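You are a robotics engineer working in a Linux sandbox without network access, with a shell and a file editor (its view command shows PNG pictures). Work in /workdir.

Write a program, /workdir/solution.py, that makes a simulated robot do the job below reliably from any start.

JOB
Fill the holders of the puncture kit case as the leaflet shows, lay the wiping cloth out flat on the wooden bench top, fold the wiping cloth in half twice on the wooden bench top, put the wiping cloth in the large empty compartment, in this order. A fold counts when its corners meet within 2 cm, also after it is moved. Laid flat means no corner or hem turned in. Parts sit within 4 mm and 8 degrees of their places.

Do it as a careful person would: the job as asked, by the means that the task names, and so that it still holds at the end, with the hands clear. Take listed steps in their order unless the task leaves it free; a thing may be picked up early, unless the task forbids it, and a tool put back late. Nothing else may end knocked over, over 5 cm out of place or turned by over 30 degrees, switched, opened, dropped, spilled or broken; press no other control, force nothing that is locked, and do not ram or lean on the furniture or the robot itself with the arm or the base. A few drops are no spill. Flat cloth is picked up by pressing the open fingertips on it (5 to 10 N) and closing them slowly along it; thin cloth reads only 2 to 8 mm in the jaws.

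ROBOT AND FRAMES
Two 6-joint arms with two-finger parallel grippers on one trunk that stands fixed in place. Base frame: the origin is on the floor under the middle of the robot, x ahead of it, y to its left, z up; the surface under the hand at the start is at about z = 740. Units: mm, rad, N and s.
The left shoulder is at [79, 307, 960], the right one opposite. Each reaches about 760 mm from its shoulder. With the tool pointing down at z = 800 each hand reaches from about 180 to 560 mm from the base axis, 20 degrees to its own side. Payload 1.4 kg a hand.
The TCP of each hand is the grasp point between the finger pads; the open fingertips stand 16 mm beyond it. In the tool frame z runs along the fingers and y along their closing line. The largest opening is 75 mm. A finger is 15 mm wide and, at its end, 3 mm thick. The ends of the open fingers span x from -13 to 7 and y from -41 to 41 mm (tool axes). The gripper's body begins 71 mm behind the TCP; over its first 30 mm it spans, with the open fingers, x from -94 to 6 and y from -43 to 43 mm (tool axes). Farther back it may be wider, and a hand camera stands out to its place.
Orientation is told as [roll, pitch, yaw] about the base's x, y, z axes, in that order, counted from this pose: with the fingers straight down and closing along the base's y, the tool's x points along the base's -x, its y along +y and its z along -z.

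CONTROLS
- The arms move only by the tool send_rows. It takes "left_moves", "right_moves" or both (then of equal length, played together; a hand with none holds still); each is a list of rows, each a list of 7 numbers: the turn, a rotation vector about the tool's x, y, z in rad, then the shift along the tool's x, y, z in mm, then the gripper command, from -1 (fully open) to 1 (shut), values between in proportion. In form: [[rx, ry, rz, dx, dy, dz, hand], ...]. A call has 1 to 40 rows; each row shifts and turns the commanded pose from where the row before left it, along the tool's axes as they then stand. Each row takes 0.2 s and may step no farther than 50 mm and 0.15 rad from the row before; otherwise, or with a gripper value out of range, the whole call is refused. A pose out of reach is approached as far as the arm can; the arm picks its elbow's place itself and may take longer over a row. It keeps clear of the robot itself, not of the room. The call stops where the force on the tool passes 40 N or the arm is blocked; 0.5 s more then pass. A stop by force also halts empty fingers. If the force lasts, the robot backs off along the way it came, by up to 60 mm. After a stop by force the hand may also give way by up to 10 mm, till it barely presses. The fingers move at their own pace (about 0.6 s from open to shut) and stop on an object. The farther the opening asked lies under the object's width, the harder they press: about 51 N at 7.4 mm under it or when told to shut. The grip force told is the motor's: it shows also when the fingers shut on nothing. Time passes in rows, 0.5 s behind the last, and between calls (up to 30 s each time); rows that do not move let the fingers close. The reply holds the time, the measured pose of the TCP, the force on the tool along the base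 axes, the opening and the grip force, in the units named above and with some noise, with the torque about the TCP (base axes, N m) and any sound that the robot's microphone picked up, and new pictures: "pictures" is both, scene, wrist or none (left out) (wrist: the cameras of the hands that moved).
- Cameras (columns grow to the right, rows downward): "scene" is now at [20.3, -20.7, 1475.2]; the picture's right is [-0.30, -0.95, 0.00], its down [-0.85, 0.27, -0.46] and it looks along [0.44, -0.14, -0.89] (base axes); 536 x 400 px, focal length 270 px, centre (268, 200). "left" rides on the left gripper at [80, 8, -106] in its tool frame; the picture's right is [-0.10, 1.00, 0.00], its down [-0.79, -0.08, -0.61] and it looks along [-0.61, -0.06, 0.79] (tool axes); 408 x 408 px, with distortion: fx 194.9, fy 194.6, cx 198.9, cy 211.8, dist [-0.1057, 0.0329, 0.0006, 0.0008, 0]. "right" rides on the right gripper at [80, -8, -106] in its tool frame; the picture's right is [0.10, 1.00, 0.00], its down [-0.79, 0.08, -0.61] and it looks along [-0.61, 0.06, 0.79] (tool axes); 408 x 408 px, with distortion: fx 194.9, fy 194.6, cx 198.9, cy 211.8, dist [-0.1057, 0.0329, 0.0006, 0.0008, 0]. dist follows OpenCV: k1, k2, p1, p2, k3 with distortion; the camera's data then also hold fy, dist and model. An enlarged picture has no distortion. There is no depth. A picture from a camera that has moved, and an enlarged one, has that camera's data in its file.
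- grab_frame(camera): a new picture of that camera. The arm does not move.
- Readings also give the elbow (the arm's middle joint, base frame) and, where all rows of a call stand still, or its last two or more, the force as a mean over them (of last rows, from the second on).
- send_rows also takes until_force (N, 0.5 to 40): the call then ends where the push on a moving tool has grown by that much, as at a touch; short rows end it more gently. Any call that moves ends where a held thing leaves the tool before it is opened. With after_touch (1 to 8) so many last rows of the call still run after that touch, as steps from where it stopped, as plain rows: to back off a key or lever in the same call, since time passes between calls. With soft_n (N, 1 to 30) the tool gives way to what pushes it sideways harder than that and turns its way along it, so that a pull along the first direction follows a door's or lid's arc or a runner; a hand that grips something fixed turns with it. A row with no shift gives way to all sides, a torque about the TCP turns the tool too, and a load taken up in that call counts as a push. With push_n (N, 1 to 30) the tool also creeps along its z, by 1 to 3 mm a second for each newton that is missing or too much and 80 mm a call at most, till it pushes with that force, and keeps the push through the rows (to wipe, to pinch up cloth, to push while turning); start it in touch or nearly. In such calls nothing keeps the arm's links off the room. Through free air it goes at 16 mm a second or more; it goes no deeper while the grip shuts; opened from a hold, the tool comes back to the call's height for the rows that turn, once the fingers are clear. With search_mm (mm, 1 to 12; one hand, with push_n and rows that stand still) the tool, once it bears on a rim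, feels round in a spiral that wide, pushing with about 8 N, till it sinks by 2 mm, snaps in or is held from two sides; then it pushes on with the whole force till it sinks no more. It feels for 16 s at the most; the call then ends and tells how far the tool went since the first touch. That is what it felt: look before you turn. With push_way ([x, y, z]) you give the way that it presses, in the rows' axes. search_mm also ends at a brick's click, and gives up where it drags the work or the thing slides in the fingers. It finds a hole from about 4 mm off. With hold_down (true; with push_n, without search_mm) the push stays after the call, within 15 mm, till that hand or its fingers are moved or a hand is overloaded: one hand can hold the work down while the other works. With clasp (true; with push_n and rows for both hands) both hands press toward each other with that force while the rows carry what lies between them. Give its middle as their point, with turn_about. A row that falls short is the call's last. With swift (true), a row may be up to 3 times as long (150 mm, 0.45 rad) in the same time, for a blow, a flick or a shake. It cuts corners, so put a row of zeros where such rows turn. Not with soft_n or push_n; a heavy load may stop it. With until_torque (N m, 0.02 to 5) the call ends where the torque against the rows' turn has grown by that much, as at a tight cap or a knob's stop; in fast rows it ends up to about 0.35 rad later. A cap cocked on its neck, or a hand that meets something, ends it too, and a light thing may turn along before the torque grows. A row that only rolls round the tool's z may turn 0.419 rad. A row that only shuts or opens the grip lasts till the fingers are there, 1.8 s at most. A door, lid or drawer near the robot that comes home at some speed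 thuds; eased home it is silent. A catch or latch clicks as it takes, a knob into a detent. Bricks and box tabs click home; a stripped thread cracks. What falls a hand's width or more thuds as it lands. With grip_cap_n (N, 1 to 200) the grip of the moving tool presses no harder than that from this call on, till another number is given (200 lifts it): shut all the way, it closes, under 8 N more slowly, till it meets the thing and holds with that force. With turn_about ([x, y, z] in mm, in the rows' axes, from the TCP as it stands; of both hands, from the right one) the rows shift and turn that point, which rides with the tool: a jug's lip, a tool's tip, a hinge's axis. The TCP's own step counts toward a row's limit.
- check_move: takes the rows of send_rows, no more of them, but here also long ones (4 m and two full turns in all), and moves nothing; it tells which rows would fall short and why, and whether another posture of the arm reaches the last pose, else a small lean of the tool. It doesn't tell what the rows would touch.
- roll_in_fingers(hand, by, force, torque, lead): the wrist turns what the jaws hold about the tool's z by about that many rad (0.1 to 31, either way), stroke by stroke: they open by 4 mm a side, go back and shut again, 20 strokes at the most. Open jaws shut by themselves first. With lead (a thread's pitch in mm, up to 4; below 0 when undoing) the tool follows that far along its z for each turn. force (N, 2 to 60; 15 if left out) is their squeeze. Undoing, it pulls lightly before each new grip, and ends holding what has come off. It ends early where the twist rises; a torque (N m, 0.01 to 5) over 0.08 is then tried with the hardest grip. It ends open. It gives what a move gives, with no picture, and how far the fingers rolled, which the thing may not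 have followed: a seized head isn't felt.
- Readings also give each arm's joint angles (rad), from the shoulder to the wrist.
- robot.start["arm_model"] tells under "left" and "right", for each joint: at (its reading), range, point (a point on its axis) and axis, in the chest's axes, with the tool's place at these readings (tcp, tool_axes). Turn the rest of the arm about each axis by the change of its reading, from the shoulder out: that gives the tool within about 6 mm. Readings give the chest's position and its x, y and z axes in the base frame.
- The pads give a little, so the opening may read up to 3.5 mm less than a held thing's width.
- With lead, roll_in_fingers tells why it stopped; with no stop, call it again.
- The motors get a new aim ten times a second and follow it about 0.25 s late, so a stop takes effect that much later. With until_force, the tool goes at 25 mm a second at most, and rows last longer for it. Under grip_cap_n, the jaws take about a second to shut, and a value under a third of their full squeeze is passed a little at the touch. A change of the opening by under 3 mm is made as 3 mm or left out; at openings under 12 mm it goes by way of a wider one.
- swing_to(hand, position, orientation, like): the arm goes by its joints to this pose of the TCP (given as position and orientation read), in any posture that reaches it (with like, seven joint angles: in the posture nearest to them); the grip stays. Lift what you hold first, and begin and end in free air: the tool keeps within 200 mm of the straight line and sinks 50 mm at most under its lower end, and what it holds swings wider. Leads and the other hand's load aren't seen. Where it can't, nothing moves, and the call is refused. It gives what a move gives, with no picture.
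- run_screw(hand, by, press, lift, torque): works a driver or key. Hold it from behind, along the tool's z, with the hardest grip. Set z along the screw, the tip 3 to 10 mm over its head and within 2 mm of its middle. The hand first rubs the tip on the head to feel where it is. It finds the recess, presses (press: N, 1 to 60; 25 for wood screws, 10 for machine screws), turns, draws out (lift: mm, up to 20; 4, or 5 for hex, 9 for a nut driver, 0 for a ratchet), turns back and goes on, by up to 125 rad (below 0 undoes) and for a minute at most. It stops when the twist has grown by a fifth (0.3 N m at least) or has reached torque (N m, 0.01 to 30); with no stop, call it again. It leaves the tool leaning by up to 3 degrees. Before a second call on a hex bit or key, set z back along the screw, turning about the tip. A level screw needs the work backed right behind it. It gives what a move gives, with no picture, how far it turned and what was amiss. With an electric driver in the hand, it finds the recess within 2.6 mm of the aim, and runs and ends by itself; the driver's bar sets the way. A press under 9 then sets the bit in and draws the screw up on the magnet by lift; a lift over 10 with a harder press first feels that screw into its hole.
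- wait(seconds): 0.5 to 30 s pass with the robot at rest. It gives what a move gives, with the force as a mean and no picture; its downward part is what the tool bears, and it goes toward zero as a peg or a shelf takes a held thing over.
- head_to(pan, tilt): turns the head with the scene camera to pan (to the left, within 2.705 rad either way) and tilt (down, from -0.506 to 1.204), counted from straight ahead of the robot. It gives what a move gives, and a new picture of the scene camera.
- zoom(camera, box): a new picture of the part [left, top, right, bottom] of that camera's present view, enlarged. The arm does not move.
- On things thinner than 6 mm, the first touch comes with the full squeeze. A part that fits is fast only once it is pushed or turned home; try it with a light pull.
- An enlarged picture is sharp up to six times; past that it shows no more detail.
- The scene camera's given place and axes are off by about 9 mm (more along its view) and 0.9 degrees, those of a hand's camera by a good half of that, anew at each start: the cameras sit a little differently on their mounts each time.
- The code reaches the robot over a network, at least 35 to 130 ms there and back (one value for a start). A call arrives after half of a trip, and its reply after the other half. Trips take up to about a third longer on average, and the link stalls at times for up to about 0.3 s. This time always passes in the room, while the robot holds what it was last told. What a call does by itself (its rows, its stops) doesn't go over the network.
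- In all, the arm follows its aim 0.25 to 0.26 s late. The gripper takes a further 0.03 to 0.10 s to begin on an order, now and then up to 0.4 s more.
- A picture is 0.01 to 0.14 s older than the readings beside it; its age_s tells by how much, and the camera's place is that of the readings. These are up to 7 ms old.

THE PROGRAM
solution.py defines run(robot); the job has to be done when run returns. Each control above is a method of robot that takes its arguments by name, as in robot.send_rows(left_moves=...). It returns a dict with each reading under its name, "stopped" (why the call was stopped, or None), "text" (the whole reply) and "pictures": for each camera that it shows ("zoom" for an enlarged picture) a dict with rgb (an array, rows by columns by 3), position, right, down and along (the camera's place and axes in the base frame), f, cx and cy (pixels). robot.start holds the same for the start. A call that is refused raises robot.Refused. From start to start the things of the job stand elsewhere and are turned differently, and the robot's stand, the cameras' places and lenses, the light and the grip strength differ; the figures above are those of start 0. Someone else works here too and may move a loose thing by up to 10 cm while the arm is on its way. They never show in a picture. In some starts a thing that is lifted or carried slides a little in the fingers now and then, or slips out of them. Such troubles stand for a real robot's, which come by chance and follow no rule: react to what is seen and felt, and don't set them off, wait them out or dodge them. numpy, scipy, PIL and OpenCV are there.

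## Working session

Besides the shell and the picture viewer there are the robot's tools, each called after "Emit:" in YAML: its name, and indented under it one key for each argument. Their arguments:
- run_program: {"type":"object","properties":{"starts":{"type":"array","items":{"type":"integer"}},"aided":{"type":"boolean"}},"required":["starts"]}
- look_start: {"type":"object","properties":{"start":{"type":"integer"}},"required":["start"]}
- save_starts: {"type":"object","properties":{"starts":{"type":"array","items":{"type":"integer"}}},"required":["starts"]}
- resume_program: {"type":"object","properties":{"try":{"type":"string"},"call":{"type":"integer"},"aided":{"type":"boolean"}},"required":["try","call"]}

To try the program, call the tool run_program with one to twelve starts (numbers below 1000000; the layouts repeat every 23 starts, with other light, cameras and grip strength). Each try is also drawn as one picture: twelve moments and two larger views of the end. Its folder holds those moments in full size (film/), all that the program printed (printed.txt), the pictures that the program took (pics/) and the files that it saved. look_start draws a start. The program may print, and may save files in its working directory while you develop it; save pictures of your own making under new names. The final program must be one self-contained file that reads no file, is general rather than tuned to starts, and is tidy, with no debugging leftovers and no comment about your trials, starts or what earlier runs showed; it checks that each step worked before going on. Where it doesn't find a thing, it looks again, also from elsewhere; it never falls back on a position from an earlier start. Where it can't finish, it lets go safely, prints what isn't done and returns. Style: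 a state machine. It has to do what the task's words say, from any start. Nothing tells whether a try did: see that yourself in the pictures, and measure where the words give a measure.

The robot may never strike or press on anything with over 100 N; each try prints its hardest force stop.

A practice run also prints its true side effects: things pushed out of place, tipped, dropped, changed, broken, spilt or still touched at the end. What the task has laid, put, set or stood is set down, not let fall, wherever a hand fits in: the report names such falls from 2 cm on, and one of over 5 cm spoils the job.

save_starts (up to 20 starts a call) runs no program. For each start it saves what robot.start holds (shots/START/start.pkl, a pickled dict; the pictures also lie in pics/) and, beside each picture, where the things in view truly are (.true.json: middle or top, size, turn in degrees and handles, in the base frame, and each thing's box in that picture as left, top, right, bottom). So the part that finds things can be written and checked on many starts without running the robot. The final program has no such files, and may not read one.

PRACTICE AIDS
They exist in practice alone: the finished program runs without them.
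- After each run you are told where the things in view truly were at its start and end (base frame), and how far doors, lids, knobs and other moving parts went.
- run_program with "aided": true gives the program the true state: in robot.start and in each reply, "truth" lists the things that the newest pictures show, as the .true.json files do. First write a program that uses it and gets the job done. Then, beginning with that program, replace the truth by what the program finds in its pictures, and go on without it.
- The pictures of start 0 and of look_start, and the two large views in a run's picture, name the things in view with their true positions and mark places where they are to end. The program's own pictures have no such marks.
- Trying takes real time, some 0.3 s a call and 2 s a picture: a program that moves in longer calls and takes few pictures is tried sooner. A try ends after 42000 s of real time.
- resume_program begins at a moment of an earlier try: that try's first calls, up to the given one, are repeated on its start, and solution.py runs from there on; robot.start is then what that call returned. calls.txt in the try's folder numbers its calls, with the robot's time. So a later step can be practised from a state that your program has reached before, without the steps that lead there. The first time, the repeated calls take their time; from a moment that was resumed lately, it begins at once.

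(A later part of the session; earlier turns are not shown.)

View /workdir/tmp/m.png

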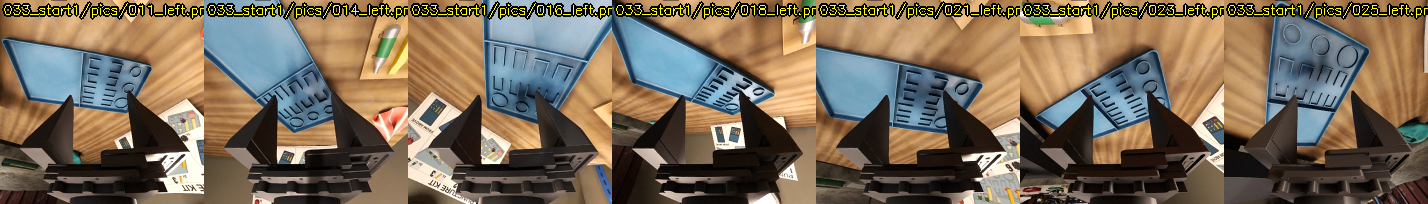

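```bash
cd /workdir && wc -l src/*.py && cat src/00_head.py src/10_arm.py
```

```text
   104 src/00_head.py
   116 src/10_arm.py
   211 src/20_view.py
   136 src/30_case.py
    42 src/35_board.py
   231 src/40_parts.py
   136 src/50_cloth.py
    69 src/55_layout.py
   129 src/60_calib.py
   234 src/70_rig.py
   113 src/80_job.py
   111 src/82_planner.py
   339 src/83_filler.py
    88 src/85_clothhands.py
   156 src/87_clothwork.py
  2215 total
"""Pack a puncture kit: fill the holders, then spread, fold and stow the wiping cloth.

Lengths are in mm and angles in rad. A pose is a 4 x 4 matrix in the base frame.
"""
from collections import Counter, namedtuple
from copy import copy
from functools import cached_property
from itertools import chain, product
from operator import itemgetter

import cv2
import numpy as np
from scipy import ndimage
from scipy.spatial import ConvexHull, cKDTree
from scipy.spatial.transform import Rotation

HANDS = ("left", "right")
BENCH_Z = 740.0
EX, EY, EZ = np.eye(3)
by_first = itemgetter(0)


# ----------------------------------------------------------------------------- geometry

def unit(v):
    v = np.asarray(v, float)
    return v / (np.linalg.norm(v, axis=-1, keepdims=True) + 1e-12)


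def wrap(angle):
    return (angle + np.pi) % (2 * np.pi) - np.pi


def heading(v):
    return np.arctan2(v[1], v[0])


def level(angle):
    """The level unit vector with this heading."""
    return np.array([np.cos(angle), np.sin(angle), 0.0])


def at_height(point, z):
    return np.array([point[0], point[1], z], float)


def rot(v):
    return cv2.Rodrigues(np.array(v, float))[0]


def rotvec(R):
    return Rotation.from_matrix(R).as_rotvec()


def turn_between(a, b):
    """The shortest turn from one unit vector to another."""
    return unit(np.cross(a, b) + 1e-9) * np.arccos(np.clip(a @ b, -1, 1))


def pose(R, p):
    T = np.eye(4)
    T[:3, :3], T[:3, 3] = R, p
    return T


def inverse(T):
    return pose(T[:3, :3].T, -T[:3, :3].T @ T[:3, 3])


def apply(T, points):
    return np.asarray(points, float) @ T[:3, :3].T + T[:3, 3]


def shifted(T, by):
    return pose(T[:3, :3], T[:3, 3] + by)


def turned_about(T, turn, point):
    return pose(rot(turn), point) @ shifted(T, -point)


def stepped(T, step):
    """T after a step (turn, shift) along its own axes."""
    return T @ pose(rot(step[:3]), step[3:])


def step_between(A, B):
    D = inverse(A) @ B
    return np.r_[rotvec(D[:3, :3]), D[:3, 3]]


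def circle(radius, z, count=32):
    a = np.arange(count) * 2 * np.pi / count
    return np.c_[radius * np.cos(a), radius * np.sin(a), np.full(count, float(z))]


def rectangle(half):
    return np.array([[1, 1, 0], [-1, 1, 0], [-1, -1, 0], [1, -1, 0]]) * [*half, 0]


def outside(T, half, points):
    """How far points lie outside a level rectangle; negative inside."""
    return (np.abs(apply(inverse(T), points))[..., :2] - half).max(-1)


# ----------------------------------------------------------------------------- the arms

DOWN = np.diag([-1.0, 1.0, -1.0])
SIDE = {"left": 1, "right": -1}
ARM_BASE = {hand: np.array([60.0, 300.0 * side, 960.0]) for hand, side in SIDE.items()}
LINKS = np.array([[0, 0, 0], [20, 0, 0], [0, 0, 264], [245, 0, 60], [74, 0, 0], [0, 0, 0]], float)
JOINT_AXES = (EZ, EY, EY, EY, EZ, EX)
FLANGE = pose(rot(EY * np.pi / 2), [166.3, 0, -44])
WRIST = inverse(FLANGE)[:3, 3]
JOINT_RANGE = np.array([[-2.5, 2.5], [-1.53, 2.05], [-1.12, 1.48],
                        [-1.53, 1.53], [-1.53, 1.53], [-2.05, 2.05]])
JOINT_STIFFNESS = np.array([80, 80, 80, 12, 10, 10]) * 1000.0
DECK = np.array([[x, y, 890.0] for x in (-70, 158) for y in (-415, 415)])  # carries the arms
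CAMERA = np.array([80.0, 0.0, -106.0])
FINGERTIP = np.array([7.0, 1.7, 15.5])  # in the tool frame, y counted from the pad
TIPS = np.array([1.5, 0.0, 16.0])  # between the ends of the fingers
FINGER = [np.array([[7, 0, 16], [7, 3.2, 16], [-4, 0, 16], [-4, 3.2, 16],
                    [6, 0, -17], [6, 10.5, -17], [-38, 0, -17], [-38, 10.5, -17]], float),
          np.array([[6, 0, -17], [6, 10.5, -17], [-38, 0, -17], [-38, 10.5, -17],
                    [6, 0, -68], [6, 32, -68], [-80, 0, -68], [-80, 32, -68]], float)]
PALM = np.array([[x, y, z] for x in (-94, 6) for y in (-50, 50) for z in (-62, -125)], float)
# One side of the wrist, the camera and a finger: middle, radius, whether it moves with the finger
HAND_BALLS = np.concatenate([np.linspace(*ends, 7) for ends in (
    ([-44, 0, -130, 40, 0], [-44, 0, -200, 50, 0]), ([-62, 0, -165, 8, 0], [-79, 32, -87, 8, 0]),
    ([49, 24, -102, 5, 0], [93, 14, -122, 5, 0]), ([0, -3, 16, 5, 1], [1, 20, -60, 5, 1]),
    ([-11, -1, -13, 10, 1], [-87, 15, -65, 10, 1]))])


def link_frames(hand, q, links=LINKS):
    """The frames of an arm's six links and of its tool."""
    frames = [pose(np.eye(3), ARM_BASE[hand])]
    for axis, angle, link in zip(JOINT_AXES, q, links):
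        frames.append(frames[-1] @ pose(rot(axis * angle), link))
    return frames[1:] + [frames[-1] @ FLANGE]


def joints(hand, T):
    """Joint angles for a tool pose; beyond reach, those of the stretched arm."""
    wrist = apply(T, WRIST) - ARM_BASE[hand]
    swing = heading(wrist)
    axes = rot(-EZ * swing) @ T[:3, :3]
    yaw, pitch = np.arcsin(np.clip(axes[1, 2], -1, 1)), np.arctan2(-axes[2, 2], axes[0, 2])
    if pitch < -np.pi / 2:
        pitch += 2 * np.pi
    out = np.hypot(wrist[0], wrist[1]) - 74 * np.cos(pitch) - 20
    up = wrist[2] + 74 * np.sin(pitch)
    upper, fore = 264.0, np.hypot(245, 60)
    bend = np.arccos(np.clip((out ** 2 + up ** 2 - upper ** 2 - fore ** 2) / (2 * upper * fore), -1, 1))
    shoulder = np.arctan2(out, up) - np.arctan2(fore * np.sin(bend), upper + fore * np.cos(bend))
    elbow = bend + np.arctan2(60, 245) - np.pi / 2
    rest = (rot(EY * pitch) @ rot(EZ * yaw)).T @ axes
    return np.array([swing, shoulder, elbow, pitch - shoulder - elbow, yaw,
                     np.arctan2(rest[2, 1], rest[1, 1])])


def joint_margin(hand, T):
    q = joints(hand, T)
    return min((q - JOINT_RANGE[:, 0]).min(), (JOINT_RANGE[:, 1] - q).min())


def deck_margin(T, opening=75.0):
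    """About how many mm a hand may come nearer to the deck and the arms' bases on it."""
    side = HAND_BALLS[:, :3] + HAND_BALLS[:, 4:] * EY * opening / 2
    x, _, z = apply(T, [side, side * [1, -1, 1]]).T
    beyond = np.array([x - 162, np.abs(z - 825.5) - 33.5])
    gaps = np.hypot(*np.maximum(beyond, 0)) + np.minimum(beyond.max(0), 0) - HAND_BALLS[:, 3:4]
    return min(gaps.min(), np.linalg.norm((np.abs(apply(T, WRIST)) - ARM_BASE["left"])[:2]) - 115)


def reach_margin(hand, T):
    """How far the joints are from their limits, or the hand from the deck; negative if out of reach."""
    return min(joint_margin(hand, T), deck_margin(T) / 100)


def pressing(hand, T, force, aside=0.0):
    """The pose to aim at so that the soft arm, held up at T, presses down with that force, and aside with another."""
    q = joints(hand, T)
    frames = link_frames(hand, q)
    torques = [f[:3, :3] @ axis @ np.cross(apply(T, TIPS) - f[:3, 3], aside - EZ * force)
               for f, axis in zip(frames, JOINT_AXES)]
    return link_frames(hand, q + torques / JOINT_STIFFNESS)[-1] @ inverse(frames[-1]) @ T


def bearing(hand, point):
    return heading(np.asarray(point)[:2] - ARM_BASE[hand][:2])


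def tool_pose(point, yaw, tilt=0.0, toward=None):
    """Fingers down and turned by yaw, then tilted so that they point toward a heading."""
    lean = rot(rot(EZ * (yaw if toward is None else toward)) @ EY * -tilt)
    return pose(lean @ rot(EZ * yaw) @ DOWN, point)


def tips_pose(point, yaw, tilt, sway=0.0):
    """The lowest edge of the shut fingertips at a point; sway leans them along their closing line."""
    R = rot(rot(EZ * yaw) @ EX * sway) @ tool_pose(point, yaw, tilt)[:3, :3]
    return pose(R, point - R @ TIPS + EZ * 5.5 * abs(R[2, 0]))


def finger_solids(opening):
    return [(solid + EY * opening / 2) * [1, side, 1] for solid in FINGER for side in (-1, 1)]


def hand_clearance(T, opening, points):
    """About how far some points stay from a gripper and its camera, up to 30 mm."""
    local = apply(inverse(T), points)
    x, y, z = local.T
    half = np.maximum(opening / 2 + np.interp(z, (-68, -17, 16), (32, 10.5, 3.2)), 50 * (z < -62))
    back = np.interp(z, (-66, -60, -17, 16), (-94, -74, -38, -4))
    body = np.max([np.abs(y) - half, x - 7, 0.7 * (back - x), z - 16], 0)
    return np.minimum(body, np.linalg.norm(local - CAMERA + EZ * 12, axis=1) - 28).min(initial=30)


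PARKED = {hand: tool_pose([270, 320 * side, 1130], 0.1 * side, 0.6) for hand, side in SIDE.items()}
```

```bash
cd /workdir && cat src/60_calib.py src/70_rig.py src/80_job.py
```

```text
# ----------------------------------------------------------------------------- calibration

def find_fingertips(views, mount, opening):
    """Both fingertips' pixels, from views in which only the background differs, or None."""
    view = copy(views[0])
    view.pose = mount
    values = np.array([v.rgb.max(-1) for v in views])
    brightest = np.percentile(values, 75, axis=0).astype(np.float32)
    tips = []
    for side in (-1, 1):
        tip = (FINGERTIP + EY * opening / 2) * [1, side, 1]
        upward = unit(np.cross(EY, tip - mount[:3, 3]))
        rows, columns = np.mgrid[20:-26:-0.25, -22:22:0.25]
        pixels = view.project(tip + rows[..., None] * upward + columns[..., None] * EY)
        patch = sample(brightest, pixels)
        dark, bright = np.percentile(patch[-8:], 5), np.median(patch[:80])
        labels, count = ndimage.label(patch < 0.4 * dark + 0.6 * bright)
        if count == 0 or bright < dark + 40:
            return None
        finger = labels == np.bincount(labels[-8:].ravel(), minlength=2)[1:].argmax() + 1
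        top = finger.any(1).argmax()
        band = np.nonzero(finger[top + 4:top + 8])[1]
        if top == 0 or not 4 <= len(band) / 4 <= 24:
            return None
        tips.append(pixels[top, int(round(band.mean()))])
    return np.array(tips)


class Calibration:
    """A Kalman filter over the errors of the arms and cameras, with the case as its landmark.

    Each arm has joint offsets (6), shifts of its base and wrist (3 + 3), the error of its
    camera's mount (6) and the sag of three joints.
    """
    SCENE, CASE = slice(0, 6), slice(6, 9)
    ARM = {"left": slice(9, 30), "right": slice(30, 51)}
    SAG = np.array([0.0017, 0.0012, 0.006])

    def __init__(self, mounts):
        arm = [0.012, 0.02, 0.02, 0.05, 0.04, 0.04, 18, 12, 10, 3, 3, 3,
               0.01, 0.01, 0.01, 5, 5, 5, 0.001, 0.002, 0.004]
        self.mounts = mounts
        self.state = np.zeros(51)
        self.cov = np.diag(np.r_[[0.011] * 3, 6, 6, 12, 1, 500, 500, arm, arm] ** 2)

    def tool(self, hand, reading, state=None):
        """Where a hand truly is when it reads this pose."""
        errors = (self.state if state is None else state)[self.ARM[hand]]
        q = joints(hand, reading)
        wrist = 1.9 * np.cos(q[1:4].sum())
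        elbow = wrist + 5.3 * np.cos(q[1] + q[2] - 0.24)
        load = np.array([elbow + 8.6 * np.sin(q[1]), elbow, wrist])
        links = LINKS.copy()
        links[[0, 4]] += errors[6:12].reshape(2, 3)
        bent = q + errors[:6] + np.r_[0, (self.SAG + errors[18:]) * (load - [7, 5, 0]), 0, 0]
        return link_frames(hand, bent, links)[-1] @ inverse(link_frames(hand, q)[-1]) @ reading

    def reading_for(self, hand, target):
        reading = target
        for _ in range(3):
            reading = reading @ inverse(self.tool(hand, reading)) @ target
        return reading

    def mount(self, hand, state=None):
        return stepped(self.mounts[hand], (self.state if state is None else state)[self.ARM[hand]][12:18])

    def camera(self, name, told, state=None):
        """Where a camera truly is when it is told to be there."""
        state = self.state if state is None else state
        if name == "scene":
            return stepped(told, state[self.SCENE])
        return self.tool(name, told @ inverse(self.mounts[name]), state) @ self.mount(name, state)

    def case(self, state=None):
        yaw, x, y = (self.state if state is None else state)[self.CASE]
        return pose(rot(EZ * yaw), [x, y, BENCH_Z])

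    def move_case(self, T):
        """Forget where the case was; it is now about there."""
        self.state[self.CASE] = heading(T[:3, 0]), T[0, 3], T[1, 3]
        self.cov[self.CASE, :] = self.cov[:, self.CASE] = 0
        self.cov[self.CASE, self.CASE] = np.diag([0.1, 30, 30]) ** 2

    def unsettle_case(self):
        """The case has been touched and may have moved a little."""
        self.cov[self.CASE, self.CASE] += np.diag([0.01, 1.5, 1.5]) ** 2

    def see_case(self, name, view, T, info):
        """Take in a fit of the case; False if it contradicts what is known."""
        seen = inverse(view.pose) @ T
        eye = inverse(seen)[:3, 3]
        swing = np.r_[np.eye(3), np.cross(eye, np.eye(3)).T]
        turn, shift = (0.0005, 0.3) if name == "scene" else (0.004, 0.8)
        noise = (2.0 * np.linalg.inv(info + spread_info(0.1, 30)) + turn ** 2 * swing @ swing.T
                 + np.diag([0.001] * 3 + [shift] * 3) ** 2)
        own = self.SCENE if name == "scene" else self.ARM[name]
        return self._update(
            lambda x: step_between(seen, inverse(self.camera(name, view.told, x)) @ self.case(x)),
            noise, np.r_[own, self.CASE])

    def see_fingertips(self, hand, view, pixels, opening):
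        tips = (FINGERTIP + EY * opening / 2) * [[1, -1, 1], [1, 1, 1]]
        view = copy(view)

        def residual(x):
            view.pose = self.mount(hand, x)
            return (view.project(tips) - pixels).ravel()

        return self._update(residual, 0.4 ** 2 * np.eye(4), np.r_[self.ARM[hand]][12:18])

    def _update(self, residual, noise, involved):
        state = self.state.copy()
        for _ in range(3):
            error = residual(state)
            slope = np.zeros((len(error), len(state)))
            for k in involved:
                slope[:, k] = (residual(state + 1e-4 * (np.arange(len(state)) == k)) - error) / 1e-4
            surprise = error + slope @ (self.state - state)
            weight = np.linalg.inv(slope @ self.cov @ slope.T + noise)
            gain = self.cov @ slope.T @ weight
            state = self.state - gain @ surprise
        self.surprise = surprise @ weight @ surprise
        if self.surprise > 60:
            return False
        rest = np.eye(len(state)) - gain @ slope
        self.state, self.cov = state, rest @ self.cov @ rest.T + gain @ noise @ gain.T
        return True


# ----------------------------------------------------------------------------- the robot

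GIVE = 2.0  # mm that a hand yields to a newton


class Setback(Exception):
    """A step did not come out as it should."""


def other(hand):
    return "right" if hand == "left" else "left"


class Rig:
    """The robot's controls in terms of true poses."""

    def __init__(self, robot):
        self.robot = robot
        self.last = robot.start
        self.aim = {hand: self.reading(hand) for hand in HANDS}
        self.astray = dict.fromkeys(HANDS, False)
        self.jaws = {hand: min(self.width(hand), 75.0) for hand in HANDS}
        self.whole = {camera: View(self._frame(camera)) for camera in ("scene", *HANDS)}
        self.calibration = Calibration({hand: inverse(self.reading(hand)) @ self.whole[hand].told for hand in HANDS})

    # Readings

    def reading(self, hand):
        turn = Rotation.from_euler("xyz", self.last[hand + "_orientation"]).as_matrix()
        return pose(turn @ DOWN, self.last[hand + "_position"])

    def at(self, hand):
        return self.calibration.tool(hand, self.reading(hand))

    def width(self, hand):
        return self.last[hand + "_grip_width"]

    def force(self, hand):
        return np.array(self.last[hand + "_wrist_force"])

    def margin(self, hand, T, room=0.0):
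        """The joints' margin at a pose, and so many mm farther from the shoulder."""
        reading = self.calibration.reading_for(hand, T)
        beyond = shifted(reading, rot(EZ * bearing(hand, T[:3, 3])) @ EX * room)
        return min(reach_margin(hand, reading), reach_margin(hand, beyond))

    # Pictures

    def _frame(self, camera):
        return self.robot.grab_frame(camera=camera)["pictures"][camera]

    def _view(self, camera, picture):
        view = View(picture)
        view.pose = self.calibration.camera(camera, view.told)
        if camera == "scene":
            view.hide([DECK] + [solid for hand in HANDS for solid in self._arm_solids(hand)])
        else:
            tool = view.pose @ inverse(self.calibration.mount(camera))
            view.hide([apply(tool, s) for s in finger_solids(self.width(camera)) + [PALM]],
                      int(1 + 1.5 * view.scale_at(tool[:3, 3])))
        return view

    def _arm_solids(self, hand):
        frames = link_frames(hand, joints(hand, self.reading(hand)))
        ball = 55 * np.r_[circle(1, 0, 8), circle(0.7, 0.7, 8), circle(0.7, -0.7, 8)]
        tool = self.at(hand)
        spine = [f[:3, 3] for f in frames[1:5]] + [apply(tool, [-44, 0, -110])]
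        camera = apply(tool, self.calibration.mount(hand)[:3, 3])
        return ([np.r_[ball + a, ball + b] for a, b in zip(spine, spine[1:])]
                + [apply(tool, s) for s in finger_solids(self.width(hand)) + [PALM]]
                + [np.r_[ball * 0.35 + camera, ball * 0.35 + spine[-1]]])

    def look(self, camera):
        self.whole[camera] = self._view(camera, self._frame(camera))
        return self.whole[camera]

    def turn_head(self, pan, tilt):
        self.robot.head_to(pan=float(pan), tilt=float(tilt))
        return self.look("scene")

    def zoom(self, camera, box):
        picture = self.robot.zoom(camera=camera, box=[int(round(b)) for b in box])["pictures"]["zoom"]
        return self._view(camera, picture)

    def zoom_on(self, points, margin, camera="scene"):
        """An enlarged picture of some points and so many mm around them."""
        view = copy(self.whole[camera])
        told = view.told if camera == "scene" else self.reading(camera) @ self.calibration.mounts[camera]
        view.pose = self.calibration.camera(camera, told)
        ring = circle(margin, 0, 8) @ view.pose[:3, :3].T
        pixels = view.project(np.reshape(points, (-1, 1, 3)) + ring).reshape(-1, 2)
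        low = np.clip(pixels.min(0), 0, view.size - 30)
        return self.zoom(camera, np.r_[low, np.clip(pixels.max(0), low + 30, view.size)])

    # Moves

    def _rows(self, hand, start, end, count):
        turn = rotvec(start[:3, :3].T @ end[:3, :3]) / count
        shift = start[:3, :3].T @ (end[:3, 3] - start[:3, 3]) / count
        return [[*turn, *(rot(-turn * k) @ shift), 1 - self.jaws[hand] / 37.5] for k in range(count)]

    def send(self, rows, loaded=False, **options):
        """Play rows for one or both hands; gives why they were stopped, or None.

        The commanded poses are kept track of, and set right by the readings unless a load
        holds the hands off them.
        """
        for first in range(0, max(map(len, rows.values())), 40):
            batch = {hand: [[float(x) for x in row] for row in own[first:first + 40]]
                     for hand, own in rows.items()}
            self.last = self.robot.send_rows(**{h + "_moves": r for h, r in batch.items()}, **options)
            stopped = self.last["stopped"] or next(
                (f"{key}: {why}" for key, why in self.last.items() if "out of reach" in key), None)
            for hand, own in batch.items():
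                for row in own:
                    self.aim[hand] = stepped(self.aim[hand], row[:6])
                lag = step_between(self.aim[hand], self.reading(hand))
                trace("lag", hand, lag * [57, 57, 57, 1, 1, 1], self.force(hand), list(options), stopped, level=2)
                self.astray[hand] = np.linalg.norm(lag[3:]) > 7 or np.linalg.norm(lag[:3]) > 0.04
                if stopped or "push_n" in options:
                    self.aim[hand] = self.reading(hand)
                    if not stopped:
                        way = np.array(options["push_way"]) * GIVE * options["push_n"]
                        self.aim[hand] = stepped(self.aim[hand], np.r_[0, 0, 0, way])
                elif not loaded:
                    self.aim[hand] = stepped(self.aim[hand], lag * (1.0 if self.astray[hand] else 0.25))
            if stopped:
                break
        return stopped

    def move(self, paths, speed=150.0, rest=0, **options):
        """Take hands through equally long lists of poses, at so many mm a second."""
        aims = {hand: [self.aim[hand]] + [self.calibration.reading_for(hand, T) for T in path]
                for hand, path in paths.items()}
        rows = {hand: [] for hand in paths}
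        for k in range(len(next(iter(paths.values())))):
            steps = np.array([step_between(a[k], a[k + 1]) for a in aims.values()])
            count = int(np.ceil(max(np.linalg.norm(steps[:, 3:], axis=1).max() / (0.2 * speed),
                                    np.linalg.norm(steps[:, :3], axis=1).max() / 0.145, 1)))
            for hand, a in aims.items():
                rows[hand] += self._rows(hand, a[k], a[k + 1], count)
        for hand in rows:
            rows[hand] += self.still(hand, rest)
        return self.send(rows, **options)

    def go(self, paths, speed=150.0, rest=0, loaded=False):
        """As move, for a way that has to be free."""
        stopped = self.move(paths, speed, rest, loaded=loaded)
        if not stopped and not loaded and any(self.astray[hand] for hand in paths):
            stopped = self.move({hand: path[-1:] for hand, path in paths.items()}, speed, rest)
        if stopped:
            raise Setback(f"a move was stopped: {stopped}")

    def ease(self, hand, target, tolerance, step=50.0):
        """Work the soft arm onto a nearby pose, correcting its aim by the readings.

        It sinks by a step at most at a time, and only while it is about over the pose.
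        """
        goal = self.calibration.reading_for(hand, target)
        for _ in range(16):
            now = self.reading(hand)
            turn, way = step_between(now, goal)[:3], goal[:3, 3] - now[:3, 3]
            aside = np.linalg.norm(np.r_[way[:2], turn * [25, 25, 50]])
            trace("ease", way, aside, level=2)
            if aside < tolerance and abs(way[2]) < 0.8 + tolerance:
                return
            way[2] = max(way[2], -step * min(tolerance / aside, 1) ** 2)
            count = int(np.linalg.norm(np.r_[way / 10, turn / 0.1])) + 1
            aim = shifted(stepped(self.aim[hand], np.r_[turn, 0, 0, 0]), way)
            stopped = self.send({hand: self._rows(hand, self.aim[hand], aim, count) + self.still(hand, 1)}, loaded=True)
            if stopped or np.linalg.norm(self.aim[hand][:3, 3] - self.reading(hand)[:3, 3]) > 10:
                return

    def still(self, hand, count):
        return [[0.0] * 6 + [1 - self.jaws[hand] / 37.5]] * count

    def set_jaws(self, hand, opening, rows=1, **options):
        """Bring the fingers to an opening, evenly over so many rows."""
        widths = np.linspace(min(self.width(hand), 75.0), opening, rows + 1)[1:]
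        self.jaws[hand] = opening
        return self.send({hand: [[0.0] * 6 + [min(1 - w / 37.5, 1.0)] for w in widths]}, **options)

    def work_jaws(self, hand, opening, target):
        """Open or shut the fingers slowly while the hand goes to a pose."""
        end = self.calibration.reading_for(hand, target)
        for _ in range(4):
            start = min(self.width(hand), 75.0)
            count = max(int(abs(opening - start) / 4.5), 1)
            self.jaws[hand] = opening
            rows = zip(self._rows(hand, self.aim[hand], end, count), np.linspace(start, opening, count + 1)[1:])
            if not self.send({hand: [row[:6] + [1 - w / 37.5] for row, w in rows]}, loaded=True):
                break

    def route(self, hand, target, height, start=None):
        """Poses that lead up to a height, across it by the joints, and down to a target."""
        start = self.at(hand) if start is None else start
        ends = [self.raised(hand, T, height) for T in (start, target)]
        first, last = (joints(hand, self.off_deck(hand, T)) for T in ends)
        path = [start, ends[0]]
        for q in np.linspace(first, last, int(np.abs(last - first).max() / 0.5) + 2):
            T = link_frames(hand, q)[-1]
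            T[2, 3] = max(T[2, 3], min(ends[0][2, 3], ends[1][2, 3]))
            path.append(self.off_deck(hand, T))
        path += [ends[1], target]
        return [T for before, T in zip(path, path[1:-1])
                if min(np.abs(T - before).max(), np.abs(T - target).max()) > 3] + [target]

    def off_deck(self, hand, T, opening=75.0, room=15.0):
        """T moved ahead until the hand keeps that far from the deck."""
        reading = self.calibration.reading_for(hand, T)
        ahead = next(x for x in range(0, 900, 3) if deck_margin(shifted(reading, EX * x), opening) >= room)
        return shifted(T, EX * ahead)

    def raised(self, hand, T, height):
        """T lifted to a height, leaning outward as far as the arm needs there."""
        if T[2, 3] >= height:
            return T
        lifted = shifted(T, EZ * (height - T[2, 3]))
        across = rot(EZ * bearing(hand, T[:3, 3])) @ EY
        for lean in np.arange(0, 0.65, 0.1):
            leaning = pose(rot(-across * lean) @ T[:3, :3], lifted[:3, 3])
            if self.margin(hand, leaning) > min(0.12, self.margin(hand, T)):
                return leaning
        return lifted

    def travel(self, hand, target, height=870.0, speed=200.0, rest=0):
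        self.go({hand: self.route(hand, target, height)}, speed, rest)

    def park(self, *hands):
        for hand in hands:
            if np.linalg.norm(self.at(hand)[:3, 3] - PARKED[hand][:3, 3]) > 50:
                self.travel(hand, PARKED[hand], 900.0, 240.0)


# ----------------------------------------------------------------------------- the job

HEAD_POSES = ((0.0, 1.1), (-0.4, 1.0), (0.4, 1.0))


class Bench:
    """Finds the case with the scene camera and calibrates the arms on it."""

    def __init__(self, rig):
        self.rig, self.calibration = rig, rig.calibration

    def find_case(self):
        """Search the bench for the case and measure its pose anew."""
        for pan, tilt in HEAD_POSES:
            rough = spot_case(self.rig.turn_head(pan, tilt))
            if rough is None:
                continue
            view = self.rig.zoom_on(apply(rough, CASE_SHELL), 25)
            fits = [fit_case(view, stepped(rough, [0, 0, flip, 0, 0, 0]), (20, 12, 8, 6)) for flip in (0, np.pi)]
            T, info, share = fit_case_widely(view, max(fits, key=lambda fit: fit[2])[0], 0.01)
            trace("find_case", [f[2] for f in fits], share)
            if share > 0.45:
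                self.calibration.move_case(T)
                if self.calibration.see_case("scene", view, T, info):
                    return
        raise Setback("the case was not found")

    def check_case(self):
        """Make sure that the case is where it was, or find it."""
        if self.sight_case("scene", self.rig.zoom_on(apply(self.calibration.case(), CASE_SHELL), 25), 0.005) is None:
            self.find_case()

    def view_holders(self):
        return self.rig.zoom_on(apply(self.calibration.case(), [-95, 0, 0]), 120)

    def sight_case(self, camera, view, turn=0.02, least=0.5):
        """Fit the case in a view and learn from it; gives its pose there, or None."""
        T, info, share = fit_case_widely(view, self.calibration.case(), turn)
        ok = share > least and self.calibration.see_case(camera, view, T, info)
        trace("sight", camera, share, self.calibration.surprise, step_between(self.calibration.case(), T) * [57, 57, 57, 1, 1, 1])
        return T if ok else None

    def calibrate(self, hand):
        """Look at the case from poses spread over the hand's work space."""
        rig, views, learnt = self.rig, [], 0
        rig.jaws[hand] = 75.0
        for target in self._viewpoints(hand):
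            rig.travel(hand, target, 850.0, 240.0, rest=1)
            views.append(rig.look(hand))
            learnt += self.sight_case(hand, views[-1], 0.08) is not None
        tips = find_fingertips(views, self.calibration.mounts[hand], rig.width(hand))
        trace("mount before", self.calibration.state[Calibration.ARM[hand]][12:18])
        if learnt < 4 or tips is None or not self.calibration.see_fingertips(hand, views[0], tips, rig.width(hand)):
            raise Setback(f"the {hand} arm could not be calibrated")
        trace("mount after", self.calibration.state[Calibration.ARM[hand]], self.calibration.surprise)

    def _viewpoints(self, hand, x=SLOT_X):
        holders = apply(self.calibration.case(), [x, 0, 0])
        toward = bearing(hand, holders)
        wishes = [(0.0, 0.0, 930, 30), (0.9, 0.0, 880, 60), (1.5, 0.3, 860, 20), (0.3, 0.45, 870, 150),
                  (0.0, -0.2, 850, -40), (-0.7, 0.1, 870, 110), (-1.4, 0.25, 870, 40)]
        for roll, tilt, z, back in wishes:
            for retreat in np.arange(0, 1.01, 0.05):
                yaw = toward + roll * (1 - 0.8 * retreat)
                point = holders - rot(EZ * yaw) @ EX * back - rot(EZ * toward) @ EX * 300 * retreat
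                T = tool_pose([max(point[0], 270), point[1], z], yaw, tilt + 0.5 * retreat, toward)
                if reach_margin(hand, T) > 0.05:
                    yield T
                    break

    def slide_case(self, goal):
        """Push the case over the bench by a side wall, until its middle is at a place."""
        rig, hand = self.rig, "right"
        for _ in range(4):
            case = self.calibration.case()
            way = at_height(goal, BENCH_Z) - case[:3, 3]
            if np.linalg.norm(way) < 20:
                return
            grip = self._wall_grip(hand, case, way)
            rig.jaws[hand] = 18.0
            rig.travel(hand, shifted(grip, EZ * 45), 850.0, rest=1)
            seen = self.sight_case(hand, rig.look(hand))
            if seen is None:
                self.refind_case(hand)
                continue
            grip = seen @ inverse(case) @ grip
            rig.go({hand: [grip]}, 70)
            rig.set_jaws(hand, 0.0, grip_cap_n=200)
            start = rig.at(hand)
            rig.move({hand: [shifted(grip, way + unit(way) * 8)]}, 80, loaded=True)
            trace("slid", rig.width(hand), rig.force(hand))
            moved = rig.at(hand)[:3, 3] - start[:3, 3]
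            rig.work_jaws(hand, 18.0, rig.at(hand))
            self.calibration.move_case(shifted(case, moved))
            self.refind_case(hand)
        raise Setback("the case did not slide into place")

    def _wall_grip(self, hand, case, way):
        yaw = heading(case[:3, 0] * np.sign(case[0, 0]))
        for tilt in np.arange(0.0, 0.72, 0.06):
            for side in (-1, 1):
                grip = tool_pose(apply(case, [-22, 98 * side, 23]), yaw, tilt)
                if min(self.rig.margin(hand, shifted(grip, d), 15) for d in (EZ * 45, way)) > 0.12:
                    return grip
        raise Setback("the case is out of reach")

    def refind_case(self, hand):
        """Measure the case's pose from above with a hand, or else search for it."""
        self.rig.travel(hand, next(self._viewpoints(hand, 0)), 850.0, rest=1)
        if self.sight_case(hand, self.rig.look(hand), 0.06) is None:
            self.rig.park(*HANDS)
            self.find_case()
```

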